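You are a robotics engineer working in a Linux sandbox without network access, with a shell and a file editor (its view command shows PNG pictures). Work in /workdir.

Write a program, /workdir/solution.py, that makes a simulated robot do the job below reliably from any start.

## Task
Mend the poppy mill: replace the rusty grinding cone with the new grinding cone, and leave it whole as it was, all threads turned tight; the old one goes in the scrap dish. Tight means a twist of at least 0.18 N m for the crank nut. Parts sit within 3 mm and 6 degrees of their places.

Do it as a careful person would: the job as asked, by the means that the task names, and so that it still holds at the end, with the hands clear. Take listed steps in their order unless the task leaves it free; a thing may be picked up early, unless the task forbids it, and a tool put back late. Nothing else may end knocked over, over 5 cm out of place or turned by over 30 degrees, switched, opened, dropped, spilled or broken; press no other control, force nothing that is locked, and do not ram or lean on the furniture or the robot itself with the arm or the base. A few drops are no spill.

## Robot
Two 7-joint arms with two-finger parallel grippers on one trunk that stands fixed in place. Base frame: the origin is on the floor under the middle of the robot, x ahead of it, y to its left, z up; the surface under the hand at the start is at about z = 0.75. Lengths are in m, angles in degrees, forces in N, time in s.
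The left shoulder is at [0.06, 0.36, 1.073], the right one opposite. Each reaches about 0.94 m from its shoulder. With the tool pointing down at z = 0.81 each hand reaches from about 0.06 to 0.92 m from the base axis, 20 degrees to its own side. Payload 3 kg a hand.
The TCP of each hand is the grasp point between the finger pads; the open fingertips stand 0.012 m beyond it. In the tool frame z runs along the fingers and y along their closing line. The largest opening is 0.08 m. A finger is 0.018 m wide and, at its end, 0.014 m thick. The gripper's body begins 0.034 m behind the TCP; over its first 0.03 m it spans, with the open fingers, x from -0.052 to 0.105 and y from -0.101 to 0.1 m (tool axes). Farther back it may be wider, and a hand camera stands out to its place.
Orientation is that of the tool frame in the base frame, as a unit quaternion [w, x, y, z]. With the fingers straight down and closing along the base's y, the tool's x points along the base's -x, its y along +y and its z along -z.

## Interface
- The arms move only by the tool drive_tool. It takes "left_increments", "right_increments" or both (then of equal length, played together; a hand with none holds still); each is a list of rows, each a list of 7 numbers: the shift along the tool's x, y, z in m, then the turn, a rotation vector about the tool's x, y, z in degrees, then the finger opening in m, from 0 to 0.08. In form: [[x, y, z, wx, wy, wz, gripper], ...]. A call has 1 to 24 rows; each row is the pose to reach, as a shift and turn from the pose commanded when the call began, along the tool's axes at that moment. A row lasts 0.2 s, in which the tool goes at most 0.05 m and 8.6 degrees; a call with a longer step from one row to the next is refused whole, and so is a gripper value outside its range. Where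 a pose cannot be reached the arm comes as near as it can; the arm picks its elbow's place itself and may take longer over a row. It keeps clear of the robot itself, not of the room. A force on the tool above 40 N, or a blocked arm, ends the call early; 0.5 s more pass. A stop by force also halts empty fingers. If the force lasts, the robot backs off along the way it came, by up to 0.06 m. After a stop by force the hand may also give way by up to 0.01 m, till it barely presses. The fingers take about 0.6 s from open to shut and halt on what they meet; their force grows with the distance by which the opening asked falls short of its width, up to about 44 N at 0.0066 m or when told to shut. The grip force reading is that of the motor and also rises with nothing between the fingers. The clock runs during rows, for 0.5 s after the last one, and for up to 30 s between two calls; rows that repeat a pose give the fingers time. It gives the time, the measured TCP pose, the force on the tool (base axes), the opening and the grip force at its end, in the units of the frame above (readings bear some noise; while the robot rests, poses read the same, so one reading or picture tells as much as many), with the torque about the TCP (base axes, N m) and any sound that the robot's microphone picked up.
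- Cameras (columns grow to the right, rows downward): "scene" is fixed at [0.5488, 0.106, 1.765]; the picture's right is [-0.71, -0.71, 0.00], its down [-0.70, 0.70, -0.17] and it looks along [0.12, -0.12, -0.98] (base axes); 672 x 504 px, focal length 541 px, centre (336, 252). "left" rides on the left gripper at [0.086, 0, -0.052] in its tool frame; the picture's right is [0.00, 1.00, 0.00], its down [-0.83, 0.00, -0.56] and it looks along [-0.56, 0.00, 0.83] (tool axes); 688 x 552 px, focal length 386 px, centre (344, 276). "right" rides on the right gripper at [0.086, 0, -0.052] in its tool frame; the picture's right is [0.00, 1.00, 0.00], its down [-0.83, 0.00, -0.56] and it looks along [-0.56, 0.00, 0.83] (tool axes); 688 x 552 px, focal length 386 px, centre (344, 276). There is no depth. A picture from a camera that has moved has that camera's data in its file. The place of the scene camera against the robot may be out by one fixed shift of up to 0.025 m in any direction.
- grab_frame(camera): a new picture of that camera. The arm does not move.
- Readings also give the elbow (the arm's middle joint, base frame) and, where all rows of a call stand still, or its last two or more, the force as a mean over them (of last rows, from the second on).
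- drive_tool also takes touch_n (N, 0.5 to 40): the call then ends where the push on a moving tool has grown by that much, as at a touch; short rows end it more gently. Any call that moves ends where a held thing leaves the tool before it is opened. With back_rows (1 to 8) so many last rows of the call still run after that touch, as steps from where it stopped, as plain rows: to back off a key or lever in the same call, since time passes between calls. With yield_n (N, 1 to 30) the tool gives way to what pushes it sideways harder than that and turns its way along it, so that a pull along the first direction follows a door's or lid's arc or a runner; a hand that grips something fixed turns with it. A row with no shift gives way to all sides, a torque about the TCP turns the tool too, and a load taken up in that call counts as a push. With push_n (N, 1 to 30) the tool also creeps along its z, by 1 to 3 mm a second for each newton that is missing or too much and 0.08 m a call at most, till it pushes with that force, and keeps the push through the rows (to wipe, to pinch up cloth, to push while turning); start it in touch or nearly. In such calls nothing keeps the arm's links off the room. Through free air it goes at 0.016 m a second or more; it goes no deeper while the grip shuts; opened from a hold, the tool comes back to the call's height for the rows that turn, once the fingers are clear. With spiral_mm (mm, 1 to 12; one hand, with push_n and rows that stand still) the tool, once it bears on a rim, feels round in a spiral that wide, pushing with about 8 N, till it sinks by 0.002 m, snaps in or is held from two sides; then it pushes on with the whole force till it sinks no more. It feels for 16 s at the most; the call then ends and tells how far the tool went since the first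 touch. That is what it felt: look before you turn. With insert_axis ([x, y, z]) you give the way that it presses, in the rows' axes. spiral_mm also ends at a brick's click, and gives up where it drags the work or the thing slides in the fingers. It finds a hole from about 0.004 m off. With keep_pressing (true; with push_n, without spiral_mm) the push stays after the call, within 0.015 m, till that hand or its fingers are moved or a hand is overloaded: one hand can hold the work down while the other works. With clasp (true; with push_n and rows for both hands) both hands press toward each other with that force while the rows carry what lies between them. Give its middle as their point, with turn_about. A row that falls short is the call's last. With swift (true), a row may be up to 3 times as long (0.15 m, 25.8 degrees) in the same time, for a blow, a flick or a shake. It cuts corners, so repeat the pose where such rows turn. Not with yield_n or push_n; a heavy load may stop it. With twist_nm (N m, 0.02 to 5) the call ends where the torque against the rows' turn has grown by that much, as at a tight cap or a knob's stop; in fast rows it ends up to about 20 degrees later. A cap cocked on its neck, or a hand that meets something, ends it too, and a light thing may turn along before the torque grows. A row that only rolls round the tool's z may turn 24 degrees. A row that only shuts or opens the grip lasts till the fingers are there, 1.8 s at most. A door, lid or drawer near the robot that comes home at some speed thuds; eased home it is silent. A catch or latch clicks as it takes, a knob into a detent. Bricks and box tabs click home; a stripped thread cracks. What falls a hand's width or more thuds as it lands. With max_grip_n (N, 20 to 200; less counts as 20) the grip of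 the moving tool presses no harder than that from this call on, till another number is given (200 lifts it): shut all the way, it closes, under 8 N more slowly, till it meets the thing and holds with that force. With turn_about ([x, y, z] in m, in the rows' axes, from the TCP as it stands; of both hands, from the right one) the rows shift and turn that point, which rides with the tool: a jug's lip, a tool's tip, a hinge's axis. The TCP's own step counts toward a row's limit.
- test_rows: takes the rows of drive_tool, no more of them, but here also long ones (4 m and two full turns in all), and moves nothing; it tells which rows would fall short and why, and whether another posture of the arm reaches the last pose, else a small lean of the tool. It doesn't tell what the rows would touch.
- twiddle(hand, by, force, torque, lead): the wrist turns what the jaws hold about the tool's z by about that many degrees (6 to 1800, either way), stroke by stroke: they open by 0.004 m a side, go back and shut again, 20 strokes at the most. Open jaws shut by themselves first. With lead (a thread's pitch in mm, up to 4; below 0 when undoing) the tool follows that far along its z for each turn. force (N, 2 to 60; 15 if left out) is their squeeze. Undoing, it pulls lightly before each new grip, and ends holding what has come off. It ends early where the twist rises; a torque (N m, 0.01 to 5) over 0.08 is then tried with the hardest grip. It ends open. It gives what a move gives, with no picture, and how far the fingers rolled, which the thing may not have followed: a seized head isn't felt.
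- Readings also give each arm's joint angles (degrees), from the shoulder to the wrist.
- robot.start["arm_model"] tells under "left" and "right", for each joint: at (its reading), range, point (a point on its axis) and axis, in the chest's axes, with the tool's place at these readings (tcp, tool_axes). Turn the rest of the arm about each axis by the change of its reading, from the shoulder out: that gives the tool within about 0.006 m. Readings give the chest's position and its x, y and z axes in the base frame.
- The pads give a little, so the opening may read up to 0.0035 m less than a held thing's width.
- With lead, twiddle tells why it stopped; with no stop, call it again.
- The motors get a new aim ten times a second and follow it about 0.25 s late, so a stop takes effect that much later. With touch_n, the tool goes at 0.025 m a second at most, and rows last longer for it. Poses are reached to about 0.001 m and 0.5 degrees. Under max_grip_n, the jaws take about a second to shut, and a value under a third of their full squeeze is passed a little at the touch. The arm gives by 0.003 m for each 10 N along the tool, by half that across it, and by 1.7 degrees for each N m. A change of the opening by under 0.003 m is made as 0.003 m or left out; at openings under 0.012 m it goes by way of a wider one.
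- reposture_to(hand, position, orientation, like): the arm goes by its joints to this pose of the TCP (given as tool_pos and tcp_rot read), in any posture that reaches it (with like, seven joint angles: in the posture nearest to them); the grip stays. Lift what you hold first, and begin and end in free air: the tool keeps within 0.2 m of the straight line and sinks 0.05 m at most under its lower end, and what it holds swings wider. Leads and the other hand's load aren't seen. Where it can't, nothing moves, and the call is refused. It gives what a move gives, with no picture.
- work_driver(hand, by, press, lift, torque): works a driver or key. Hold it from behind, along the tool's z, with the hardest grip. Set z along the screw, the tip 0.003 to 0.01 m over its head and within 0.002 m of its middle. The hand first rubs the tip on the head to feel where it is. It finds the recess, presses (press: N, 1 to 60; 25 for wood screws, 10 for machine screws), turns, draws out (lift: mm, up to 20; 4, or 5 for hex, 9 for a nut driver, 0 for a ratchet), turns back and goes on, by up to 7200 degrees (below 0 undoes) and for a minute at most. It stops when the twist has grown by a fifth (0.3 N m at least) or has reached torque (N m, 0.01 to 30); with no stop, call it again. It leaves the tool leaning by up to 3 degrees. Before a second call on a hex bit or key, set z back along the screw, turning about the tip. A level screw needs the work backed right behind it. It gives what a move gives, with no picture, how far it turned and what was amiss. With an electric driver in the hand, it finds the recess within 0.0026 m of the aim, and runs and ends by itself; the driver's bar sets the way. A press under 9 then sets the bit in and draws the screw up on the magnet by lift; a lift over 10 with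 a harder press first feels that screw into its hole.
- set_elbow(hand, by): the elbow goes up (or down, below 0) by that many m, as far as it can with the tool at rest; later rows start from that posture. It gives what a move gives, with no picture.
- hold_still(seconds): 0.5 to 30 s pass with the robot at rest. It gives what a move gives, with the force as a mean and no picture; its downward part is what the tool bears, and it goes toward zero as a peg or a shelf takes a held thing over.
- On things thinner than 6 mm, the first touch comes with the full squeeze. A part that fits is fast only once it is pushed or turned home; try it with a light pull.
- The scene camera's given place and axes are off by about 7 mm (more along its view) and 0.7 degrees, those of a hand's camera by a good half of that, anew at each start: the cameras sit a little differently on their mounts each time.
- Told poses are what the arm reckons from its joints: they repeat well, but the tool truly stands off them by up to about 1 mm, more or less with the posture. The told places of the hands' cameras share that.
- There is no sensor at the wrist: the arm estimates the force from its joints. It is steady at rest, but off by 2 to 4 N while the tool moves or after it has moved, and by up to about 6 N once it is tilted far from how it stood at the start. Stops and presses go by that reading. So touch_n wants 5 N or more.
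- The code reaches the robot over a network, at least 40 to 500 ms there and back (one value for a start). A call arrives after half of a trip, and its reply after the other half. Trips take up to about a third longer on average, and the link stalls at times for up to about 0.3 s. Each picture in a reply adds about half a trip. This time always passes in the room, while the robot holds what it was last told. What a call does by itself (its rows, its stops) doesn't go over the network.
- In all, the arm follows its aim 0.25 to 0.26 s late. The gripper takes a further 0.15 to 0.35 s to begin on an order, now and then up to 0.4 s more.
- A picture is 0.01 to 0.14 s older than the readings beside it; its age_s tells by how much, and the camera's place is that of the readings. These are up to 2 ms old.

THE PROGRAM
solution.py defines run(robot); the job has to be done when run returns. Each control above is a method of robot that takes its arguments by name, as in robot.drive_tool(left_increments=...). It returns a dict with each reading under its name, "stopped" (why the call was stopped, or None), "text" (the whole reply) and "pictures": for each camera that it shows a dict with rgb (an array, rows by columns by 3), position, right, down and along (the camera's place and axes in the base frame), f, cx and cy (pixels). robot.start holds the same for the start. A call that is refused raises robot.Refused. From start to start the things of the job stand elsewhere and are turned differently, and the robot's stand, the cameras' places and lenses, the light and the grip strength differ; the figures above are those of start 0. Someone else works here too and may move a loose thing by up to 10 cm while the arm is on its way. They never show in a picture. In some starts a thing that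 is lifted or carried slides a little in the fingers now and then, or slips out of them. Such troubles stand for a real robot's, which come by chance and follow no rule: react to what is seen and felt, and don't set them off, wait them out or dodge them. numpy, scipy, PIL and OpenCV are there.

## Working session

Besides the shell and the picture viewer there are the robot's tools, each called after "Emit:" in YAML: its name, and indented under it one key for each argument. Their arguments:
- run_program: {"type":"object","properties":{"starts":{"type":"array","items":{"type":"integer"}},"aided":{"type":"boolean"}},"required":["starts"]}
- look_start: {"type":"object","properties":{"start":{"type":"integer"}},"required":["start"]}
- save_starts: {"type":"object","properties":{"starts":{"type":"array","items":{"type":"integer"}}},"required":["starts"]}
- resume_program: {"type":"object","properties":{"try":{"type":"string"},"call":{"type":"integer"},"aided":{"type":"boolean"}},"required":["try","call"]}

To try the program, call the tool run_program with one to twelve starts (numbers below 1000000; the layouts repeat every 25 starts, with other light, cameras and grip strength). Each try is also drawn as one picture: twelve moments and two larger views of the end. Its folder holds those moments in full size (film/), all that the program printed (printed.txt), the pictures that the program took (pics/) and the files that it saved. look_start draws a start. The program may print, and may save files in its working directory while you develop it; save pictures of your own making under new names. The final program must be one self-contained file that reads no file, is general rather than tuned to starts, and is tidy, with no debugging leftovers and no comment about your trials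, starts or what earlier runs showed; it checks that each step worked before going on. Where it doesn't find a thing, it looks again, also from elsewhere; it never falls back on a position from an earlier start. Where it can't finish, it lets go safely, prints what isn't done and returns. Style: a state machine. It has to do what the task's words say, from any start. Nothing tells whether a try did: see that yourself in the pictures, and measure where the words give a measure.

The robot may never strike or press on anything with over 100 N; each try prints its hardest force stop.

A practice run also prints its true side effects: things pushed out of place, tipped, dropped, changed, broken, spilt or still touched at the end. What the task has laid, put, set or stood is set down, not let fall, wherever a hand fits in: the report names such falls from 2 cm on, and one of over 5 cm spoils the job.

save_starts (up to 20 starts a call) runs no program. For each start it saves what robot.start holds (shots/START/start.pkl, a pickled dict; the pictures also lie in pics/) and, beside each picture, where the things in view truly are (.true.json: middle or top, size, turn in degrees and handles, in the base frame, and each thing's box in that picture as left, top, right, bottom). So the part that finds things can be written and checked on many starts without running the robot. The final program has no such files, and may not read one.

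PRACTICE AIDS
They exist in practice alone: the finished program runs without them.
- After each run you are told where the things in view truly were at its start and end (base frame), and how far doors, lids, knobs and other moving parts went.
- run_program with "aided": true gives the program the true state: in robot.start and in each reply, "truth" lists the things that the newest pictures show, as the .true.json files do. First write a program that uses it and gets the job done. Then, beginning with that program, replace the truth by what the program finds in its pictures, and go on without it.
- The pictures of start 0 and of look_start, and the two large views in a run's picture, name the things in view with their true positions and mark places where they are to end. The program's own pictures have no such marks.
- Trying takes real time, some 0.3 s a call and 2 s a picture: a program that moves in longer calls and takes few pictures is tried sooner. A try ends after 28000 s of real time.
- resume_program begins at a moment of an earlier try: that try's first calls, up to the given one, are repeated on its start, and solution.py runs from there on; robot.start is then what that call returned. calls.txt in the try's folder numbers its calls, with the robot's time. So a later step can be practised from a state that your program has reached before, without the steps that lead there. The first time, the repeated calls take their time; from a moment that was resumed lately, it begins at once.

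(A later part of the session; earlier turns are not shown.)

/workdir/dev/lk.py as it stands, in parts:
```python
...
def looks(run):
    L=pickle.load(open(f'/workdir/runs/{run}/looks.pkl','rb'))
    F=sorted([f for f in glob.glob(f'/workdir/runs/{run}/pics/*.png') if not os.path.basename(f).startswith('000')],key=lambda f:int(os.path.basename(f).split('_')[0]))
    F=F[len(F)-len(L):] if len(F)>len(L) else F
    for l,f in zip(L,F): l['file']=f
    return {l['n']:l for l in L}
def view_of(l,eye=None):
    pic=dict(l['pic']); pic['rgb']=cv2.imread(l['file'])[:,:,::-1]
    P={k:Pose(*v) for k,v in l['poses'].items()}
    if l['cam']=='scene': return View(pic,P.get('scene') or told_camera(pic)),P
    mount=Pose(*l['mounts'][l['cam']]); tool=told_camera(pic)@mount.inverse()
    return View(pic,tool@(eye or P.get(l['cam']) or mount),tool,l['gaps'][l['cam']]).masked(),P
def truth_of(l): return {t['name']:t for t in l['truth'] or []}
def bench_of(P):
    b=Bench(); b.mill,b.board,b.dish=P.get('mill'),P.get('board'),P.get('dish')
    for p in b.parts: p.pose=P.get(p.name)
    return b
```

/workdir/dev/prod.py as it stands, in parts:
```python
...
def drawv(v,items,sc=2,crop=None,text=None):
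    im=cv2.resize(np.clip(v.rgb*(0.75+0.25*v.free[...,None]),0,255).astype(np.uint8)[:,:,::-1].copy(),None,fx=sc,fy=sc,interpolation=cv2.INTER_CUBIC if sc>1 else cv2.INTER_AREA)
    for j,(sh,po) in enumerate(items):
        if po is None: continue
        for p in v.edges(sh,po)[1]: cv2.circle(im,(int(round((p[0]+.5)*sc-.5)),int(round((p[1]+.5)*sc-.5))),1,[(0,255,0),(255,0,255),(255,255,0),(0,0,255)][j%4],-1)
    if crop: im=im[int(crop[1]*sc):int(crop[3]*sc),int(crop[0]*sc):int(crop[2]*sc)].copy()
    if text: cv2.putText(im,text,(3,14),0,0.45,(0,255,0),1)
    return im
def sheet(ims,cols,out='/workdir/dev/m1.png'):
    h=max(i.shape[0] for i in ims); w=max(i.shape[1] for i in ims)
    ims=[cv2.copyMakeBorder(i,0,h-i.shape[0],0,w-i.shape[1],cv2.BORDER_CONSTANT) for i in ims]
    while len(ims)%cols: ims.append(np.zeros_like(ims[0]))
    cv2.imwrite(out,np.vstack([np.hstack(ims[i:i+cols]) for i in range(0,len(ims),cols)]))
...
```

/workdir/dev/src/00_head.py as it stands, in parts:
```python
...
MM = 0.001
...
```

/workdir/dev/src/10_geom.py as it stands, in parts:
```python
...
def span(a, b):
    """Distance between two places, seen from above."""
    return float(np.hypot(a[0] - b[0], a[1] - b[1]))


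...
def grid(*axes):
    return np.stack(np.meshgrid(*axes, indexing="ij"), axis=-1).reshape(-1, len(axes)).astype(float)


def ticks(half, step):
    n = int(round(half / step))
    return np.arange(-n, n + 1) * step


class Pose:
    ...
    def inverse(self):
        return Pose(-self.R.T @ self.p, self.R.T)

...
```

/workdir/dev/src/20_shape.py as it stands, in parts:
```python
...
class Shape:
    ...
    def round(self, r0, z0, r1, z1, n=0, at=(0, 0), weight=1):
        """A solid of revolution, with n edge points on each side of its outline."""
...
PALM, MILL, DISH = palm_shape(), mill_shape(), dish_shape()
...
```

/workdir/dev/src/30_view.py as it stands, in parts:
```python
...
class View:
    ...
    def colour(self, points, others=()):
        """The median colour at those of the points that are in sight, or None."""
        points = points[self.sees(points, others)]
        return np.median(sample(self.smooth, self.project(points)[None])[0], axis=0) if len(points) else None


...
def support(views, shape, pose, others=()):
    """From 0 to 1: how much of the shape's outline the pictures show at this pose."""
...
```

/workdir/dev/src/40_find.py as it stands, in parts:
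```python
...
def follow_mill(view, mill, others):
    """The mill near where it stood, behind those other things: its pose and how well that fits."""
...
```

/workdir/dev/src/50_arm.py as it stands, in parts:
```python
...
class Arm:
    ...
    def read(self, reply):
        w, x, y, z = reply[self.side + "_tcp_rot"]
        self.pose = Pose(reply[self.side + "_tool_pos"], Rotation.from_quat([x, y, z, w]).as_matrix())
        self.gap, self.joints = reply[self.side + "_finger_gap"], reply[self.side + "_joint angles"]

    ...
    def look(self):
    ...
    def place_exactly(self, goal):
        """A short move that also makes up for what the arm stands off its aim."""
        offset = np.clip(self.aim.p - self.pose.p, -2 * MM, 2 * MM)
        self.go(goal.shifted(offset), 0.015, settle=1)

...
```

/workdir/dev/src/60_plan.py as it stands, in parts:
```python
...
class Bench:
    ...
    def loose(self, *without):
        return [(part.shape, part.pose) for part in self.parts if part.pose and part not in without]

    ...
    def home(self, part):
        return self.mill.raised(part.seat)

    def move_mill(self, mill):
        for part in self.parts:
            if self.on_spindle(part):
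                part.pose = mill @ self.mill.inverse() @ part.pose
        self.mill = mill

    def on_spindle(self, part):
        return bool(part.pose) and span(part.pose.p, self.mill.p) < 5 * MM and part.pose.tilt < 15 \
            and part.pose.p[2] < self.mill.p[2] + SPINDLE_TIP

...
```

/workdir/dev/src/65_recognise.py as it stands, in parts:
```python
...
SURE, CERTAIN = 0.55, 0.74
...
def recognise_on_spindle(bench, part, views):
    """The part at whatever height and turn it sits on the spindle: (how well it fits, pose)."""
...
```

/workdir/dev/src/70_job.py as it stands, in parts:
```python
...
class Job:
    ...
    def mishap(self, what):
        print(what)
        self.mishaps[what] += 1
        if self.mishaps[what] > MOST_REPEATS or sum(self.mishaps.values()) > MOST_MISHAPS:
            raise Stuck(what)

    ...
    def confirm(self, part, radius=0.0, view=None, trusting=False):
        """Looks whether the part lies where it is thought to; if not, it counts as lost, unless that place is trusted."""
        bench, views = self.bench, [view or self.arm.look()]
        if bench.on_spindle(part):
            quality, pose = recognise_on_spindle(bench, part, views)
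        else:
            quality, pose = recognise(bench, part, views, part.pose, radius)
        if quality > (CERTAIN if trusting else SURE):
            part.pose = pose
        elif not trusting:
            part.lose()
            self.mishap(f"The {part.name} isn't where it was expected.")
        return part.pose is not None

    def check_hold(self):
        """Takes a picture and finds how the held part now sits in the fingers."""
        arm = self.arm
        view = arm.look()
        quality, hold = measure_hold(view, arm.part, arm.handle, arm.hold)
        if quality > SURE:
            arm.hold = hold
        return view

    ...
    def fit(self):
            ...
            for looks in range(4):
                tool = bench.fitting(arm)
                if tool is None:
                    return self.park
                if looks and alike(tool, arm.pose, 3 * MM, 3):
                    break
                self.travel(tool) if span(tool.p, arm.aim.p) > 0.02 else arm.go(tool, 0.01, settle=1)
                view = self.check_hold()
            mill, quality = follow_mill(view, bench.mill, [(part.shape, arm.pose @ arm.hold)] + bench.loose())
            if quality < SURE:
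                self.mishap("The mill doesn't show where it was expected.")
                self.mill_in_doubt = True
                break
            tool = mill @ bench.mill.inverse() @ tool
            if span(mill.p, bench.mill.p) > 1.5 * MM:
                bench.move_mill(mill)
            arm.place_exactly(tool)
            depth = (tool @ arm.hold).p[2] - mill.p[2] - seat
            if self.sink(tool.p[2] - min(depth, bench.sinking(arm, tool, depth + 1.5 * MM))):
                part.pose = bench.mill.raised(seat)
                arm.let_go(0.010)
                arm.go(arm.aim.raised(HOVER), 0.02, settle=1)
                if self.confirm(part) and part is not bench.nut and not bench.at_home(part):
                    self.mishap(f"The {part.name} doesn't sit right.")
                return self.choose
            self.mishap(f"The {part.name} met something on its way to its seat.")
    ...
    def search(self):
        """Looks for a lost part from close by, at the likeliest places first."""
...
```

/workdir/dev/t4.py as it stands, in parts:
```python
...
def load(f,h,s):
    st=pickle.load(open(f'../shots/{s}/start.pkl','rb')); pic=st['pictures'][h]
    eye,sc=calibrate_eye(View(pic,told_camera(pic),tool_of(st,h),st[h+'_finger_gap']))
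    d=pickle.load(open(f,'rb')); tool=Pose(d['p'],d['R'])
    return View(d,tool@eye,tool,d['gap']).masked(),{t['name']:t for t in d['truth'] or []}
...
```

```bash
cd /workdir; awk '{n=$1; sub(/\[/,"",n); if (n+0>=148 && n+0<=154 || n+0>=272 && n+0<=285 || n+0>=295) print}' runs/031_start210/log.txt | cut -c1-330 | sed -e 's/  */ /g' | grep -v -e 'measure_hold' -e ' plan ' | head -60; ls runs/031_start130/pics | sed -n 1,80p | tr '\n' ' '
```

```text
[148 441] follow_mill q0.95 [765.3 20.9 763.6] y-89.5 t0.0 was [765.3 21.2 763.7] y-89.7 t0.0 true [0.765, 0.02, 0.832] (0.1s)
[149 443] l 2r [-0.1 -0.2 0.5] [ 0. -0.2 -0.2] g0 -> [765.6 19.6 925.2] f[ 1.8 0.7 -0.8] tz-0.12 gap25.3 gf39.6 q [18, 55, 15, 56, -12, 69, -37] 
[150 445] l 5r [ 0.1 -0. 12.2] [ 0. -0. -0.] g0 {'touch_n': 6} -> [765.5 19.7 915.9] f[ 0.8 1.1 -0.4] tz0.04 gap25.3 gf40.5 q [18, 56, 14, 56, -13, 68, -37] row 5: TOUCH 
[151 463] l 2r [0. 0. 0.] [0. 0. 0.] g0 {'push_n': 5, 'spiral_mm': 3, 'insert_axis': [0.011497095343079687, -0.00019322155793372628, 0.9999338875466228]} -> [763.8 20.5 912.4] f[-0.2 2. 0.5] tz-0.05 gap25.3 gf40.6 q [18, 56, 15, 57, -12, 68, -39] ['the left tool went since the first touch: [-0.002, -0.0001, -0.0003]']
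[152 464] l 1r [0. 0. 0.] [0. 0. 0.] g37 -> [763.8 20.5 912.3] f[ 0. 1.1 -0.5] tz-0.06 gap37.4 gf0.1 q [18, 56, 15, 57, -12, 68, -39] 
[153 466] l 4r [ -0.5 -0.1 -45. ] [0. 0. 0.] g37 -> [764.8 20.7 957.1] f[ 1.1 0.6 -0.8] tz-0.05 gap37.4 gf0.1 q [18, 54, 15, 54, -12, 73, -39] 
[154 466] recognise_on_spindle crank nut q0.42 [765.4 21.2 898.2] y-89.7 t0.2 ERR [2.4 1.2 0.2] true [763. 20. 906.] y-2.0 t0 col[11.1 9.4 7.4] (0.1s)
[154 466] MISHAP The crank nut isn't where it was expected.
[154 466] STATE search crank nut
[272 1062] follow_mill q0.95 [764.7 21.1 763.8] y-89.8 t0.0 was [765.3 21.2 763.7] y-89.7 t0.0 true [0.764, 0.02, 0.832] (0.1s)
[273 1064] l 2r [ 0.2 -0.4 0.1] [ 0.1 -0.1 0.1] g0 -> [765.1 19.3 925.2] f[ 0.5 -0.1 -0.7] tz-0.11 gap25.3 gf39.9 q [18, 55, 14, 56, -12, 70, -38] 
[274 1066] l 5r [ 0.1 0. 12.4] [-0. -0. -0.] g0 {'touch_n': 6} -> [764.9 19.5 916.9] f[0.9 0.2 0. ] tz0.07 gap25.3 gf39.7 q [18, 56, 14, 56, -12, 69, -38] row 5: TOUCH 
[275 1072] l 2r [0. 0. 0.] [0. 0. 0.] g0 {'push_n': 5, 'spiral_mm': 3, 'insert_axis': [0.005037645686701017, 0.0027452924962114867, 0.9999835426121]} -> [764.2 20.2 913.1] f[2. 0.7 0.6] tz0.06 gap25.3 gf40.1 q [18, 56, 14, 57, -13, 68, -38] row 2: it sank and bears again, or is held from two sides ['the left tool went since
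[276 1073] l 1r [0. 0. 0.] [0. 0. 0.] g37 -> [764.2 20.2 913.1] f[ 2.3 -0.1 -0.1] tz0.07 gap37.4 gf0.0 q [18, 56, 14, 57, -13, 68, -38] 
[277 1075] l 4r [ -0.2 0.2 -45. ] [0. 0. 0.] g37 -> [764.6 20.3 957.6] f[ 1. 0.1 -0.7] tz-0.07 gap37.4 gf0.0 q [18, 54, 15, 54, -12, 73, -39] 
[278 1075] recognise_on_spindle crank nut q0.60 [765.3 21.2 898.9] y-89.7 t0.2 ERR [1.2 1.2 0.9] true [764. 20. 906.] y42.0 t0 col[10.7 9.1 7.2] (0.1s)
[278 1075] STATE screw crank nut
[279 1077] l 1r [ 0.6 1.4 15.2] [ 0.2 0.3 -0. ] g40 -> [765.9 20.6 942.7] f[ 0.7 0.7 -0.6] tz-0.01 gap40.5 gf0.0 q [18, 55, 14, 54, -12, 72, -39] 
[280 1079] l 8r [ 0. 0. 30.] [0. 0. 0.] g40 {'touch_n': 10} -> [765.9 21.2 912.6] f[1.4 0.7 0.1] tz-0.02 gap40.5 gf0.0 q [18, 56, 14, 56, -12, 68, -38] 
[281 1145] TW {'hand': 'left', 'by': 1800, 'force': 25, 'torque': 0.28, 'lead': 1.25} -> [764.5 20.3 907.8] f[ 0.5 1.1 -1.5] gap39.6 gf0.1 q7 -193.0 ['fingers rolled: 1060.0', 'strokes: 7']
[282 1210] TW {'hand': 'left', 'by': 1139, 'force': 25, 'torque': 0.28, 'lead': 1.25} -> [763.4 22. 902.9] f[-0.7 0. -0.6] gap40.5 gf0.0 q7 -192.8 ['fingers rolled: 900.0', 'strokes: 6']
[283 1211] l 1r [0. 0. 0.] [0. 0. 0.] g40 -> [763.4 22. 903. ] f[-0.6 0. -0.7] tz-0.02 gap40.5 gf0.0 q [8, 59, 32, 57, -29, 70, -193] 
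[284 1212] l 3r [ 0. 0. -45.] [0. 0. 0.] g40 -> [762.6 21.5 949. ] f[ 1.2 0.7 -0.9] tz-0.21 gap40.5 gf0.1 q [9, 57, 32, 55, -28, 74, -194] 
[285 1212] recognise_on_spindle crank nut q0.93 [765. 20.8 894.5] y-89.7 t0.9 ERR [1.9 0.8 3.5] true [763. 20. 899.] y-117.0 t0 col[13.1 11.6 10.2] (0.1s)
[285 1212] recognise_on_spindle crank q0.89 [765.5 21.1 880.5] y-89.6 t0.5 ERR [2.7 1.9 4.9] true [763. -22. 897.] y-90.0 t0 col[47.4 20.3 7.7] (0.3s)
[285 1212] MISHAP The crank nut hasn't come tight.
[285 1212] STATE unscrew crank nut
[295 1384] follow_mill q0.93 [763.5 21.1 763.7] y-89.7 t0.0 was [765.3 21.2 763.7] y-89.7 t0.0 true [0.763, 0.02, 0.832] (0.0s)
[296 1386] l 2r [1.2 1.3 0.3] [-0.2 -0.3 0.1] g0 -> [763.9 19.4 930.6] f[1.3 1.2 0.2] tz-0.07 gap25.2 gf39.1 q [31, 54, -9, 56, 8, 70, 94] 
[297 1388] l 5r [ 0. 0.1 12.2] [ 0. -0. -0.] g0 {'touch_n': 6} -> [763.9 19.4 921.3] f[1. 1. 0.9] tz0.03 gap25.2 gf39.0 q [31, 55, -9, 56, 8, 69, 94] row 5: TOUCH 
[298 1395] l 2r [0. 0. 0.] [0. 0. 0.] g0 {'push_n': 5, 'spiral_mm': 3, 'insert_axis': [0.0023931718871613287, 0.005745196629931298, 0.9999806325344519]} -> [764.2 21. 917.1] f[-0.2 1.5 1.1] tz0.07 gap25.2 gf38.9 q [31, 55, -9, 56, 8, 69, 94] row 2: it sank and bears again, or is held from two sides ['the left tool went si
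[299 1396] l 1r [0. 0. 0.] [0. 0. 0.] g37 -> [764.2 20.9 917.1] f[ 1.5 0.3 -0.2] tz0.06 gap37.2 gf0.2 q [31, 55, -9, 56, 8, 69, 94] 
[300 1398] l 4r [ -0.4 0.1 -45. ] [0. 0. 0.] g37 -> [764.6 21.5 961.4] f[-0.1 0.8 -0.9] tz-0.08 gap37.2 gf0.0 q [31, 54, -9, 53, 7, 74, 94] 
[301 1398] recognise_on_spindle crank nut q0.97 [763.7 20.9 899.7] y-89.7 t0.5 ERR [0.7 1. 1.7] true [763. 20. 906.] y-177.0 t0 col[20.8 18.7 17.3] (0.1s)
[301 1398] STATE pick crank nut
[302 1402] l 16r [-0.1 0.7 3.4] [ 1.1 0.1 115.8] g47 -> [764.1 21.9 957.8] f[ 0.9 1.5 -1.2] tz-0.16 gap47.3 gf0.0 q [21, 53, 8, 55, -7, 73, -17] 
[303 1402] recognise_on_spindle crank nut q0.94 [763.4 21.3 899.6] y-89.7 t0.8 ERR [0.4 1.2 1.6] true [763. 20. 906.] y-177.0 t0 col[18. 15.5 13.4] (0.1s)
[304 1404] l 1r [-0.6 -0.2 10.1] [-0.2 1.2 -0. ] g47 -> [764.8 20.7 949.1] f[1.3 1.5 0. ] tz0.02 gap47.3 gf0.1 q [22, 55, 8, 53, -7, 74, -17] 
[305 1407] l 9r [ 0. 0. 35.] [ 0. -0. 0.] g47 {'touch_n': 10} -> [763.9 20.9 912.5] f[1. 1.2 0.1] tz-0.03 gap47.3 gf0.0 q [22, 56, 8, 55, -7, 70, -16] 
[306 1409] l 1r [0. 0. 0.] [0. 0. 0.] g0 -> [763.8 20.7 912.8] f[0.4 1.1 0.1] tz-0.02 gap27.0 gf39.3 q [22, 56, 8, 55, -7, 70, -16] 
[306 1409] STATE lift crank nut
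[307 1410] l 4r [ 0.2 0. -15.4] [ 0. -0. 0.] g0 {'touch_n': 20} -> [764. 21.2 928.8] f[0.8 0.6 0.2] tz-0.13 gap27.0 gf40.7 q [22, 55, 8, 55, -7, 71, -16] 
[308 1410] STATE park crank nut
[309 1412] l 1r [ 0. 0. -1.1] [ 0. -0. 0.] g0 -> [764.1 21.3 929.4] f[1.1 0.3 0.2] tz-0.08 gap27.0 gf39.9 q [22, 55, 8, 55, -7, 71, -16] 
[310 1414] l 5r [ 147.8 -120.2 2. ] [ 0. -1. -0.] g0 -> [574.5 40.9 930.4] f[ 0.8 -0.4 -1.2] tz-0.02 gap27.0 gf39.9 q [21, 20, 11, 114, -6, 46, -10] 
[311 1416] l 5r [ 0.5 -0.1 140. ] [-0. -0. 0.] g0 -> [574.4 41. 789.6] f[ 1. 0. -0.5] tz0.05 gap27.0 gf40.0 q [23, 36, 8, 114, -10, 31, -7] 
[312 1416] lower lean0 [573.5 41.1 751.7] y-89.8 t0.0
[313 1418] l 2r [-0.1 -0. 17.1] [ 0.1 0. -0. ] g0 -> [574.2 41. 772.2] f[ 1.7 -0.1 0.4] tz0.01 gap27.0 gf40.3 q [24, 38, 8, 113, -10, 30, -6] 
[314 1421] l 11r [ 0. 0. 12.] [ 0. -0. 0.] g0 {'touch_n': 6} -> [575.4 40.6 764.8] f[ 2.3 0.8 -0.1] tz-0.04 gap27.0 gf39.9 q [24, 39, 8, 113, -10, 29, -6] row 11: TOUCH 
[315 1422] l 1r [0. 0. 0.] [0. 0. 0.] g43 -> [575. 41.1 764.8] f[1.5 1.7 0.1] tz-0.1 gap43.2 gf0.0 q [24, 39, 8, 113, -10, 29, -6] 
[316 1424] l 4r [ -0. 0. -45.] [0. 0. 0.] g43 -> [574.2 40.9 810. ] f[ 1.7 0.8 -0.1] tz-0.08 gap43.2 gf0.1 q [23, 33, 9, 114, -9, 33, -7] 
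[317 1424] recognise crank nut q0.98 [575.1 40.6 751.5] y-89.8 t0.4 ERR [0.1 0.6 1.5] true [575. 40. 758.] y-177.0 t0 col[13.8 11.6 9.7] (0.1s)
[317 1424] STATE pick crank
[318 1426] l 4r [ -0.4 -0.1 -120. ] [ 0. -0. 0.] g43 -> [574.3 40.9 929.2] f[ 0.7 0.6 -0.6] tz-0.13 gap43.2 gf0.0 q [21, 20, 12, 114, -6, 46, -10] 
[319 1428] l 7r [-147.7 120.6 -9.3] [ 0.3 -0.2 44.7] g42 -> [765. 21.3 939.8] f[1. 0.2 0.3] tz-0.09 gap43.2 gf0.0 q [17, 55, 15, 55, -13, 72, -59] 
[320 1428] recognise_on_spindle crank q0.92 [763.5 20.9 878.1] y-89.9 t0.7 ERR [0.4 1.3 1.7] true [763. -22. 897.] y-90.0 t0 col[44.2 19.8 8.5] (0.3s)
[321 1430] l 1r [-1. -0.5 12.4] [-0.4 1. 0.2] g42 -> [763.9 20.4 927.7] f[0. 0.8 0.9] tz-0.02 gap43.2 gf0.1 q [18, 55, 15, 56, -14, 71, -59] 
[322 1433] l 9r [ 0. 0. 35.] [0. 0. 0.] g42 {'touch_n': 10} -> [763.6 20.7 891.8] f[1.2 1.5 0.6] tz0.06 gap43.2 gf0.1 q [18, 58, 14, 57, -14, 67, -59] 
[323 1435] l 1r [0. 0. 0.] [0. 0. 0.] g0 -> [763.6 20.8 891.7] f[1.3 1.5 0.6] tz0.08 gap21.3 gf40.2 q [18, 58, 14, 57, -14, 67, -59] 
[323 1435] STATE lift crank
000_left.json 000_left.png 000_right.json 000_right.png 000_scene.json 000_scene.png 003_scene.json 003_scene.png 004_scene.json 004_scene.png 006_left.json 006_left.png 010_right.json 010_right.png 013_right.json 013_right.png 015_right.json 015_right.png 018_right.json 018_right.png 020_right.json 020_right.png 032_right.json 032_right.png 039_scene.json 039_scene.png 040_scene.json 040_scene.png 042_right.json 042_right.png 044_right.json 044_right.png 048_right.json 048_right.png 050_right.json 050_right.png 053_right.json 053_right.png 056_right.json 056_right.png 058_right.json 058_right.png 060_right.json 060_right.png 066_right.json 066_right.png 069_right.json 069_right.png 076_right.json 076_right.png 080_right.json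 080_right.png 086_right.json 086_right.png 090_right.json 090_right.png 095_right.json 095_right.png 099_right.json 099_right.png 105_right.json 105_right.png 111_scene.json 111_scene.png 112_scene.json 112_scene.png 114_right.json 114_right.png 116_right.json 116_right.png 119_right.json 119_right.png 121_right.json 121_right.png 125_right.json 125_right.png 127_right.json 127_right.png 129_right.json 129_right.png 
```

```bash
cd /workdir/dev; cat lk.py
```

```text
from prod import *
def looks(run):
    L=pickle.load(open(f'/workdir/runs/{run}/looks.pkl','rb'))
    F=sorted([f for f in glob.glob(f'/workdir/runs/{run}/pics/*.png') if not os.path.basename(f).startswith('000')],key=lambda f:int(os.path.basename(f).split('_')[0]))
    F=F[len(F)-len(L):] if len(F)>len(L) else F
    for l,f in zip(L,F): l['file']=f
    return {l['n']:l for l in L}
def view_of(l,eye=None):
    pic=dict(l['pic']); pic['rgb']=cv2.imread(l['file'])[:,:,::-1]
    P={k:Pose(*v) for k,v in l['poses'].items()}
    if l['cam']=='scene': return View(pic,P.get('scene') or told_camera(pic)),P
    mount=Pose(*l['mounts'][l['cam']]); tool=told_camera(pic)@mount.inverse()
    return View(pic,tool@(eye or P.get(l['cam']) or mount),tool,l['gaps'][l['cam']]).masked(),P
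def truth_of(l): return {t['name']:t for t in l['truth'] or []}
def bench_of(P):
    b=Bench(); b.mill,b.board,b.dish=P.get('mill'),P.get('board'),P.get('dish')
    for p in b.parts: p.pose=P.get(p.name)
    return b
```

```bash
cd /workdir; cat > dev/t22.py <<'E'
import glob,re
for f in sorted(glob.glob('/workdir/runs/03[01]_*/log.txt')+glob.glob('/workdir/runs/02[56]_*/log.txt')):
    L=open(f).read().split('\n'); st=''
    for i,l in enumerate(L):
        if 'STATE' in l: st=l.split('STATE')[1].strip()
        if 'spiral_mm' in l:
            p=L[i-1]; z0=re.search(r'-> \[([^\]]*)\]',p); z1=re.search(r'-> \[([^\]]*)\]',l)
            a=[float(x) for x in z0.group(1).split()]; b=[float(x) for x in z1.group(1).split()]
            t0=int(re.match(r'\[\d+ (\d+)',p).group(1)); t1=int(re.match(r'\[\d+ (\d+)',l).group(1))
            w=re.search(r'first touch: \[([^\]]*)\]',l)
            print(f.split('/')[-2][:3],f.split('/')[-2][9:],st[4:14],f"z{a[2]:.0f} d[{b[0]-a[0]:.1f} {b[1]-a[1]:.1f} {b[2]-a[2]:.1f}] {t1-t0}s",[round(float(x)*1e3,1) for x in w.group(1).split(',')] if w else '', l.split('] row')[-1][3:22] if '] row' in l else '')
E
python dev/t22.py | awk '{print}' | head -120
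```

```text
025 1 new grindi z929 d[-0.7 -1.1 -61.1] 9s [-0.5, -1.1, -61.1]  it sank and bears 
025 1 crank nut z915 d[-0.8 -0.6 -3.7] 4s [-0.8, -0.7, -3.9]  it sank and bears 
025 15 crank z902 d[0.3 -0.9 -13.0] 4s [-0.1, -0.9, -13.0]  it sank and bears 
025 17 crank z902 d[0.5 0.4 -12.9] 4s [0.5, 0.5, -12.9]  it sank and bears 
025 18 new grindi z928 d[-0.1 1.1 -60.2] 8s [-0.3, 0.8, -39.0]  it sank and bears 
025 18 crank z902 d[-0.2 0.4 -12.9] 5s [-0.4, 0.3, -13.0]  it sank and bears 
025 18 crank nut z915 d[-0.9 0.7 -3.7] 6s [-0.7, 0.6, -3.8]  it sank and bears 
025 22 bearing br z902 d[-0.5 0.7 -22.0] 4s [-0.9, 0.1, -22.0]  it sank and bears 
025 22 crank z914 d[-0.2 -0.4 -24.5] 6s [-0.2, -0.5, -13.0]  it sank and bears 
025 3 bearing br z886 d[-0.2 0.2 -1.4] 18s [-0.3, 0.2, -1.1] 
025 3 bearing br z884 d[-1.1 -0.4 -0.9] 17s [-1.1, -0.5, -1.0] 
025 3 crank z914 d[1.1 0.1 -12.8] 5s [1.5, 0.4, -13.0]  it sank and bears 
025 3 crank z901 d[0.4 0.1 -13.0] 4s [0.3, 0.1, -13.1]  it sank and bears 
025 3 crank nut z914 d[-1.0 0.6 -3.2] 17s [-0.4, 0.3, 0.0] 
025 8 new grindi z928 d[-0.1 0.3 -60.7] 10s [0.0, 0.5, -60.6]  it sank and bears 
025 8 crank nut z915 d[-0.7 1.3 -4.4] 6s [-0.6, 1.1, -4.1]  it sank and bears 
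025 9 new grindi z940 d[-0.1 0.2 -71.9] 9s [-0.1, 0.6, -59.8]  it sank and bears 
025 9 crank z903 d[0.1 -0.3 -13.1] 4s [0.3, -0.1, -13.1]  it sank and bears 
026 11 bearing br z904 d[-1.1 0.2 -21.5] 16s [-0.8, 0.1, 0.0]  it sank and bears 
026 11 crank z903 d[-1.1 0.5 -12.3] 10s [-1.1, 0.3, 0.0]  it sank and bears 
026 11 crank nut z916 d[0.6 -0.1 -3.4] 13s [0.3, 0.4, -0.1]  it sank and bears 
026 25 crank nut z915 d[-0.1 0.0 0.0] 3s [0.0, 0.0, 0.0]  it sank and bears 
026 27 crank z902 d[-0.3 0.8 -12.9] 3s [-0.2, 0.6, -13.0]  it sank and bears 
026 27 crank nut z917 d[-0.6 0.6 -3.5] 4s [-0.5, 0.4, -3.6]  it sank and bears 
026 31 new grindi z906 d[-1.6 0.6 -38.7] 7s [-1.2, 0.0, 0.0]  it sank and bears 
026 31 crank z902 d[-1.0 0.1 -13.1] 4s [-1.0, 0.0, -13.0]  it sank and bears 
026 32 new grindi z930 d[-2.1 0.1 -60.9] 10s [-1.6, 0.5, 0.0]  it sank and bears 
026 32 bearing br z904 d[0.3 0.5 -21.8] 5s [0.0, 0.4, -22.0]  it sank and bears 
026 32 crank nut z916 d[-0.4 0.5 -3.0] 4s [-0.2, 0.9, -3.7]  it sank and bears 
026 37 new grindi z930 d[-0.7 0.0 -22.8] 5s [-0.5, -0.1, -22.9]  it sank and bears 
026 37 crank z904 d[-0.3 -0.1 -12.9] 5s [-0.5, -0.4, -13.0]  it sank and bears 
026 37 crank nut z918 d[-0.7 -0.4 -4.5] 5s [-0.3, -0.4, 0.0]  it sank and bears 
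026 38 new grindi z929 d[-0.5 -0.4 -61.1] 9s [-0.4, -0.3, -60.8]  it sank and bears 
026 38 crank z903 d[-0.3 -0.7 -13.1] 5s [-0.3, -0.6, -12.9]  it sank and bears 
026 38 crank nut z915 d[-0.9 0.0 -3.0] 16s [-0.1, 0.0, -0.1]  it sank and bears 
026 45 crank z903 d[0.6 0.9 -12.9] 5s [0.5, 1.0, -13.0]  it sank and bears 
030 111 crank nut z914 d[0.0 -0.2 -2.9] 5s [0.0, 0.0, 0.0]  it sank and bears 
030 114 crank z904 d[0.3 -0.3 -13.1] 3s [0.1, 0.0, -13.0]  it sank and bears 
030 116 crank z903 d[0.6 1.0 -13.2] 4s [0.4, 0.9, -12.9]  it sank and bears 
030 116 crank nut z916 d[0.3 -1.6 -3.9] 6s [0.4, -1.5, -4.2]  it sank and bears 
030 122 bearing br z902 d[-0.8 -0.4 -20.9] 6s [-0.8, -0.2, -0.1]  it sank and bears 
030 122 crank z902 d[-0.2 0.7 -13.2] 5s [0.0, 1.1, -13.0]  it sank and bears 
030 122 crank nut z915 d[-0.9 -0.7 -3.5] 6s [-0.9, -0.5, -3.6]  it sank and bears 
030 134 crank nut z915 d[0.3 0.2 -3.5] 18s [0.1, 0.0, -0.2] 
030 145 new grindi z929 d[-0.3 -0.5 -60.6] 9s [-0.3, -0.3, -60.8]  it sank and bears 
030 149 crank nut z916 d[-0.3 -1.4 -4.2] 5s [-0.7, -1.5, -4.2]  it sank and bears 
030 27 crank nut z914 d[-0.6 0.6 -3.4] 6s [-0.4, 0.6, -3.7]  it sank and bears 
031 200 new grindi z928 d[1.0 0.9 -60.7] 10s [0.5, 0.2, 0.0]  it sank and bears 
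031 200 crank z902 d[-0.8 0.2 -13.1] 13s [-0.2, 0.3, -0.1]  it sank and bears 
031 200 crank nut z916 d[-0.1 1.7 -4.3] 6s [-0.4, 1.5, -4.2]  it sank and bears 
031 201 new grindi z929 d[-0.1 -1.0 -61.0] 9s [-0.2, -0.8, -61.2]  it sank and bears 
031 201 crank z903 d[-0.1 0.2 -12.9] 4s [0.1, 0.3, -12.8]  it sank and bears 
031 202 crank z903 d[-0.6 0.2 -12.4] 4s [-0.6, 0.0, -13.0]  it sank and bears 
031 203 new grindi z906 d[-1.4 -0.7 -37.7] 8s [-1.1, -0.5, 0.0]  it sank and bears 
031 203 crank nut z916 d[-1.1 -1.1 -4.0] 6s [-1.3, -1.3, -4.2]  it sank and bears 
031 204 crank z904 d[-0.8 -1.0 -13.2] 4s [-0.8, -0.8, -13.0]  it sank and bears 
031 204 crank nut z916 d[-0.7 -0.4 -3.6] 5s [-0.7, -0.5, -3.7]  it sank and bears 
031 205 new grindi z929 d[-0.5 1.0 -60.5] 9s [-0.6, 1.1, -60.6]  it sank and bears 
031 205 crank z903 d[0.0 -0.8 -12.8] 5s [-0.1, -0.9, -12.9]  it sank and bears 
031 205 crank nut z916 d[-0.5 0.2 -3.4] 5s [-0.7, 0.3, -3.7]  it sank and bears 
031 207 bearing br z902 d[-0.8 -1.0 -22.0] 5s [-0.7, -1.2, -22.0]  it sank and bears 
031 208 bearing br z902 d[0.7 0.3 -21.6] 6s [0.8, 0.1, -0.1]  it sank and bears 
031 209 new grindi z928 d[-2.1 1.0 -60.7] 9s [-1.9, 1.0, 0.0]  it sank and bears 
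031 209 crank z902 d[-0.5 -0.9 -12.9] 4s [-0.4, -0.8, -13.0]  it sank and bears 
031 209 crank nut z914 d[-1.0 0.9 -4.1] 4s [-0.6, 0.6, 0.1]  it sank and bears 
031 210 new grindi z929 d[0.5 -0.5 -60.2] 10s [0.5, -0.5, 0.0]  it sank and bears 
031 210 crank nut z916 d[-1.7 0.8 -3.5] 18s [-2.0, -0.1, -0.3] 
031 210 bearing br z901 d[-0.3 -0.4 -22.2] 6s [-0.4, -0.4, -22.0]  it sank and bears 
031 210 crank z905 d[-0.6 -0.4 -13.1] 5s [-0.7, -0.1, -13.0]  it sank and bears 
031 210 crank nut z917 d[-0.7 0.7 -3.8] 6s [-0.6, 0.6, -3.9]  it sank and bears 
031 210 crank nut z921 d[0.3 1.6 -4.2] 7s [0.5, 1.3, -4.3]  it sank and bears 
```

```bash
cd /workdir/dev; cat > t23.py <<'E'
from lk import *
L=looks('031_start130'); ims=[]
for n in (143,169):
    v,P=view_of(L[n]); d=P['dish']
    print(v.white, v.colour(d(grid(ticks(0.036, 0.012), ticks(0.036, 0.012), [0.004])),[(MILL,P['mill'])]), support([v],DISH,d,[(MILL,P['mill'])]))
    ims.append(drawv(v,[(DISH,d)],1))
sheet(ims,2)
E
python t23.py
```

```text
116.0 [92.92 87.62 75.79] 0.5586006358209857
118.0 [67.59 62.1  46.03] 0.6931890809572623
```

View /workdir/dev/m1.png

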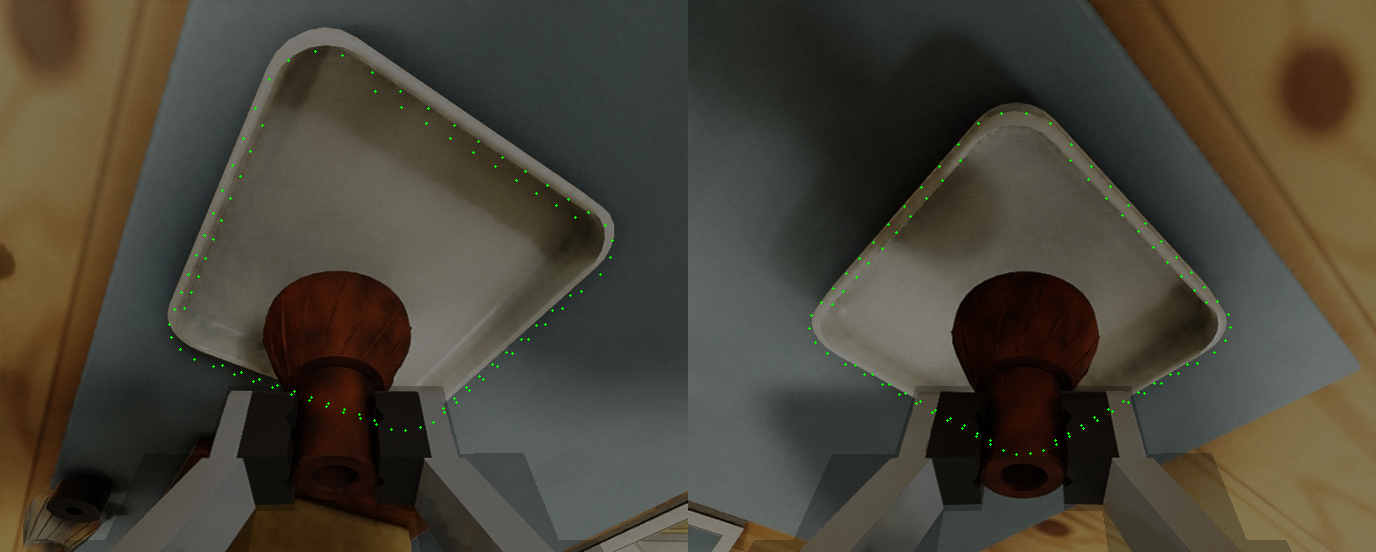

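```bash
cd /workdir/dev; cat > t24.py <<'E'
from lk import *
import re
NAMES = {'crank nut': 'crank nut', 'crank': 'mill crank', 'bearing bridge': 'bearing bridge', 'rusty grinding cone': 'rusty grinding cone', 'new grinding cone': 'grinding cone'}
CEN = {'crank nut': (0, 0, 8), 'crank': (41.4, 0, 21), 'bearing bridge': (0, 0, 4.5), 'rusty grinding cone': (0, 0, 22), 'new grinding cone': (0, 0, 22)}
out=[]
runs=sorted(os.path.basename(d) for p in sys.argv[2:] for d in glob.glob(f'/workdir/runs/{p}_*'))
for run in runs:
    if not os.path.exists(f'/workdir/runs/{run}/looks.pkl'): continue
    L=looks(run)
    for line in open(f'/workdir/runs/{run}/log.txt'):
        m=re.match(r'\[(\d+) \d+\]   recognise_on_spindle (.*?) q',line)
        if not m: continue
        n=int(m.group(1)); l=L.get(n)
        if l is None or l['state']=='search_at': continue
        v,P=view_of(l); b=bench_of(P); part=[p for p in b.parts if p.name==m.group(2)][0]; t=truth_of(l).get(NAMES[part.name])
        if t is None or part.pose is None: continue
        q0,p0=recognise_on_spindle(b,part,[v]); h0=p0.p[2]-b.home(part).p[2]; m0=b.mill
        mill,qm=follow_mill(v,b.mill,b.loose()); b.move_mill(mill)
        q1,p1=recognise_on_spindle(b,part,[v]); h1=p1.p[2]-b.home(part).p[2]
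        ht=t['centre'][2]-CEN[part.name][2]*MM-0.762-part.seat
        out.append(dict(run=run,n=n,state=l['state'],part=part.name,qm=qm,d=(mill.p-m0.p)*1e3,dy=mill.yaw-m0.yaw,q0=q0,q1=q1,e0=(h0-ht)*1e3,e1=(h1-ht)*1e3,y0=p0.yaw-m0.yaw,y1=p1.yaw-mill.yaw,yt=t['yaw']+90))
pickle.dump(out,open(sys.argv[1],'wb'))
E
(python t24.py a.pkl 025 030 &  python t24.py b.pkl 026 031; wait); cat > t25.py <<'E'
import pickle,numpy as np
np.set_printoptions(precision=2,suppress=True)
o=pickle.load(open('a.pkl','rb'))+pickle.load(open('b.pkl','rb')); print(len(o))
for part in sorted({r['part'] for r in o}):
  for st in sorted({r['state'] for r in o}):
    s=[r for r in o if r['part']==part and r['state']==st]
    if s:
        g=lambda k:np.array([r[k] for r in s])
        print(f"{part[:12]:12} {st[:8]:8} n{len(s):3} qm min{g('qm').min():.2f} med{np.median(g('qm')):.2f} d{np.percentile(np.linalg.norm(g('d')[:,:2],axis=1),[50,90,100])} dy{np.abs(g('dy')).max():.1f} | q0 min{g('q0').min():.2f} q1 min{g('q1').min():.2f} | e0 {g('e0').mean():.1f}±{g('e0').std():.1f} max{np.abs(g('e0')).max():.1f} e1 {g('e1').mean():.1f}±{g('e1').std():.1f} max{np.abs(g('e1')).max():.1f}")
for r in o:
    if max(abs(r['e0']),abs(r['e1']))>1.7 or min(r['q0'],r['q1'])<0.65 or r['qm']<0.7: print(r['run'],r['n'],r['state'],r['part'][:9],f"qm{r['qm']:.2f}",r['d'],f"q{r['q0']:.2f}>{r['q1']:.2f} e{r['e0']:.1f}>{r['e1']:.1f}")
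E
python t25.py
```

```text
605
bearing brid fit      n 47 qm min0.94 med0.97 d[0.27 0.51 1.07] dy0.3 | q0 min0.76 q1 min0.87 | e0 0.5±0.3 max1.0 e1 0.5±0.2 max1.2
bearing brid inspect  n 47 qm min0.89 med0.99 d[0.27 0.51 1.11] dy0.3 | q0 min0.89 q1 min0.89 | e0 0.4±0.5 max2.1 e1 0.5±0.4 max1.4
bearing brid pick     n 50 qm min0.91 med0.97 d[0.22 0.42 2.08] dy0.3 | q0 min0.54 q1 min0.82 | e0 0.5±0.3 max1.1 e1 0.5±0.1 max0.8
crank        fit      n 47 qm min0.95 med0.97 d[0.27 0.6  1.13] dy0.3 | q0 min0.76 q1 min0.81 | e0 0.0±0.4 max1.3 e1 0.0±0.3 max0.7
crank        inspect  n 46 qm min0.97 med0.99 d[0.27 0.52 1.11] dy0.3 | q0 min0.83 q1 min0.83 | e0 0.3±0.6 max1.5 e1 0.4±0.5 max1.7
crank        pick     n 49 qm min0.95 med0.97 d[0.24 0.49 2.19] dy0.3 | q0 min0.83 q1 min0.83 | e0 0.1±0.3 max1.1 e1 0.1±0.2 max0.7
crank        screw    n 57 qm min0.89 med0.96 d[0.23 0.6  1.02] dy0.4 | q0 min0.58 q1 min0.57 | e0 0.0±0.6 max2.5 e1 -0.0±0.5 max1.8
crank        straight n  8 qm min0.91 med0.97 d[0.22 0.5  0.71] dy0.2 | q0 min0.80 q1 min0.80 | e0 0.8±0.8 max2.4 e1 0.5±0.4 max1.3
crank nut    fit      n 48 qm min0.94 med0.97 d[0.23 0.54 1.99] dy0.3 | q0 min0.42 q1 min0.86 | e0 -0.2±0.3 max1.5 e1 -0.2±0.2 max0.6
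crank nut    inspect  n 46 qm min0.97 med0.99 d[0.27 0.52 1.11] dy0.3 | q0 min0.89 q1 min0.89 | e0 -0.3±0.2 max1.0 e1 -0.2±0.2 max0.6
crank nut    pick     n  1 qm min0.97 med0.97 d[0.22 0.22 0.22] dy0.1 | q0 min0.94 q1 min0.94 | e0 -0.1±0.0 max0.1 e1 0.0±0.0 max0.0
crank nut    screw    n 58 qm min0.89 med0.96 d[0.23 0.63 2.35] dy0.4 | q0 min0.47 q1 min0.66 | e0 0.1±0.3 max1.8 e1 0.2±0.2 max0.6
crank nut    straight n  8 qm min0.91 med0.97 d[0.22 0.5  0.71] dy0.2 | q0 min0.91 q1 min0.91 | e0 0.2±0.4 max0.6 e1 0.5±0.1 max0.7
new grinding fit      n 45 qm min0.89 med0.94 d[0.22 0.4  0.67] dy0.3 | q0 min0.88 q1 min0.87 | e0 0.6±0.5 max1.5 e1 0.6±0.3 max1.3
rusty grindi pick     n 48 qm min0.89 med0.95 d[0.27 0.44 0.63] dy0.3 | q0 min0.57 q1 min0.58 | e0 0.9±0.4 max1.5 e1 0.9±0.2 max1.5
025_start1 71 pick rusty gri qm0.95 [-0.04 -0.47  0.66] q0.62>0.64 e1.4>0.9
025_start24 171 screw crank qm0.99 [-0.14  0.08  0.04] q0.64>0.63 e-0.4>-0.2
025_start8 68 pick bearing b qm0.91 [-0.44  0.14 -0.02] q0.54>0.82 e-0.9>0.3
030_start143 69 pick rusty gri qm0.94 [ 0.03 -0.24  0.07] q0.65>0.66 e1.1>0.9
031_start130 85 pick rusty gri qm0.91 [-0.17  0.15 -0.06] q0.57>0.58 e0.8>0.9
031_start203 166 screw crank qm0.98 [-0.03 -0.01  0.12] q0.62>0.63 e-0.1>0.1
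031_start204 167 screw crank qm0.98 [-0.17 -0.04  0.01] q0.66>0.64 e0.6>0.8
031_start205 173 straighten crank qm0.94 [-0.3  -0.64 -0.02] q0.87>0.89 e2.4>0.2
031_start210 154 fit crank nut qm0.94 [-1.98  0.12 -0.16] q0.42>0.89 e-1.5>0.1
031_start210 174 screw crank nut qm0.95 [-2.35  0.03 -0.22] q0.47>0.91 e-1.1>0.4
031_start210 189 inspect bearing b qm0.89 [ 0.17 -0.43  0.06] q0.89>0.89 e-2.1>-1.1
031_start210 228 pick bearing b qm0.96 [-2.08  0.03 -0.23] q0.57>0.93 e0.5>0.5
031_start210 278 fit crank nut qm0.97 [-0.99 -0.12 -0.02] q0.60>0.90 e-0.9>-0.3
031_start210 285 screw crank nut qm0.94 [-0.9  -0.24  0.18] q0.93>0.94 e1.8>0.6
031_start210 285 screw crank qm0.94 [-0.9  -0.24  0.18] q0.80>0.86 e2.5>1.8
031_start210 357 screw crank qm0.96 [ 0.02 -0.21 -0.17] q0.58>0.57 e-0.3>-0.4
```

```bash
cd /workdir/dev; cp -r src old/src_031; python - <<'E'
import re
p='src/70_job.py'; s=open(p).read()
s=s.replace('''        bench, views = self.bench, [view or self.arm.look()]
        if bench.on_spindle(part):
            quality, pose = recognise_on_spindle(bench, part, views)
''','''        bench, views = self.bench, [view or self.arm.look()]
        if bench.on_spindle(part):
            self.check_mill(views[0])
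            quality, pose = recognise_on_spindle(bench, part, views)
''')
s=s.replace('''    def check_hold(self):
''','''    def check_mill(self, view):
        """The mill as the picture shows it, or None; if it has been pushed aside, that is noted."""
        arm, bench = self.arm, self.bench
        held = [(arm.part.shape, arm.pose @ arm.hold)] if arm.part else []
        mill, quality = follow_mill(view, bench.mill, held + bench.loose())
        if quality < SURE:
            return None
        if span(mill.p, bench.mill.p) > 0.7 * MM:
            bench.move_mill(mill)
        return mill

    def check_hold(self):
''')
s=s.replace('''            mill, quality = follow_mill(view, bench.mill, [(part.shape, arm.pose @ arm.hold)] + bench.loose())
            if quality < SURE:
                self.mishap("The mill doesn't show where it was expected.")
                self.mill_in_doubt = True
                break
            tool = mill @ bench.mill.inverse() @ tool
            if span(mill.p, bench.mill.p) > 1.5 * MM:
                bench.move_mill(mill)
            arm.place_exactly(tool)
''','''            on_mill, mill = bench.mill.inverse() @ tool, self.check_mill(view)
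            if mill is None:
                self.mishap("The mill doesn't show where it was expected.")
                self.mill_in_doubt = True
                break
            tool = mill @ on_mill
            arm.place_exactly(tool)
''')
open(p,'w').write(s)
E
diff -r src old/src_031 | head -60
cat > t26.py <<'E'
from lk import *
for d in sorted(glob.glob('/workdir/runs/02[56]_*')+glob.glob('/workdir/runs/03[01]_*')):
    run=os.path.basename(d)
    if not os.path.exists(d+'/looks.pkl'): continue
    L=looks(run); s=''
    for n,l in L.items():
        if l['state']=='scrap':
            v,P=view_of(l); dd=P['dish']
            c=v.colour(dd(grid(ticks(0.036, 0.012), ticks(0.036, 0.012), [0.004])),[(MILL,P['mill'])])
            s+=f" w{v.white:.0f} min{c.min():.0f} rel{c.min()/v.white:.2f} sat{c.min()/c.max():.2f}"; break
    print(run[:3],run[9:],s,end=' |')
E
python t26.py
```

```text
diff -r src/70_job.py old/src_031/70_job.py
109d108
<             self.check_mill(views[0])
120,130d118
<     def check_mill(self, view):
<         """The mill as the picture shows it, or None; if it has been pushed aside, that is noted."""
<         arm, bench = self.arm, self.bench
<         held = [(arm.part.shape, arm.pose @ arm.hold)] if arm.part else []
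<         mill, quality = follow_mill(view, bench.mill, held + bench.loose())
<         if quality < SURE:
<             return None
<         if span(mill.p, bench.mill.p) > 0.7 * MM:
<             bench.move_mill(mill)
<         return mill
< 
439,440c427,428
<             on_mill, mill = bench.mill.inverse() @ tool, self.check_mill(view)
<             if mill is None:
---
>             mill, quality = follow_mill(view, bench.mill, [(part.shape, arm.pose @ arm.hold)] + bench.loose())
>             if quality < SURE:
444c432,434
<             tool = mill @ on_mill
---
>             tool = mill @ bench.mill.inverse() @ tool
>             if span(mill.p, bench.mill.p) > 1.5 * MM:
>                 bench.move_mill(mill)
025 1  w220 min82 rel0.37 sat0.65 |025 11  |025 15  w192 min110 rel0.57 sat0.77 |025 16  w217 min112 rel0.52 sat0.72 |025 17  w222 min133 rel0.60 sat0.74 |025 18  w201 min153 rel0.76 sat0.84 |025 22  w204 min113 rel0.56 sat0.76 |025 23  w201 min137 rel0.68 sat0.78 |025 24  w206 min124 rel0.60 sat0.80 |025 3  w213 min151 rel0.71 sat0.80 |025 8  w195 min141 rel0.72 sat0.83 |025 9  w201 min143 rel0.71 sat0.79 |026 11  w181 min75 rel0.42 sat0.63 |026 25  w201 min131 rel0.65 sat0.75 |026 27  w191 min120 rel0.63 sat0.75 |026 29  w196 min78 rel0.40 sat0.62 |026 31  w186 min141 rel0.76 sat0.85 |026 32  w173 min109 rel0.63 sat0.75 |026 35  w225 min160 rel0.71 sat0.82 |026 37  w199 min85 rel0.43 sat0.70 |026 38  w251 min129 rel0.51 sat0.71 |026 39  w218 min157 rel0.72 sat0.81 |026 44  w214 min136 rel0.63 sat0.72 |026 45  w173 min140 rel0.81 sat0.86 |030 107  w220 min154 rel0.70 sat0.83 |030 111  w196 min94 rel0.48 sat0.71 |030 114  w201 min148 rel0.74 sat0.83 |030 116  w209 min94 rel0.45 sat0.65 |030 118  w211 min161 rel0.76 sat0.93 |030 122  w208 min119 rel0.57 sat0.78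 |030 134  w197 min120 rel0.61 sat0.71 |030 143  w207 min153 rel0.74 sat0.84 |030 145  w211 min163 rel0.77 sat0.85 |030 149  w190 min107 rel0.56 sat0.75 |030 27  w204 min133 rel0.65 sat0.75 |031 130  w116 min76 rel0.65 sat0.82 |031 200  w199 min138 rel0.69 sat0.84 |031 201  w210 min133 rel0.63 sat0.76 |031 202  w178 min128 rel0.72 sat0.84 |031 203  w205 min105 rel0.51 sat0.78 |031 204  w203 min110 rel0.54 sat0.72 |031 205  w227 min111 rel0.49 sat0.73 |031 206  w192 min133 rel0.69 sat0.83 |031 207  w211 min150 rel0.71 sat0.88 |031 208  w217 min168 rel0.77 sat0.80 |031 209  w184 min146 rel0.80 sat0.92 |031 210  w219 min148 rel0.67 sat0.83 |
```

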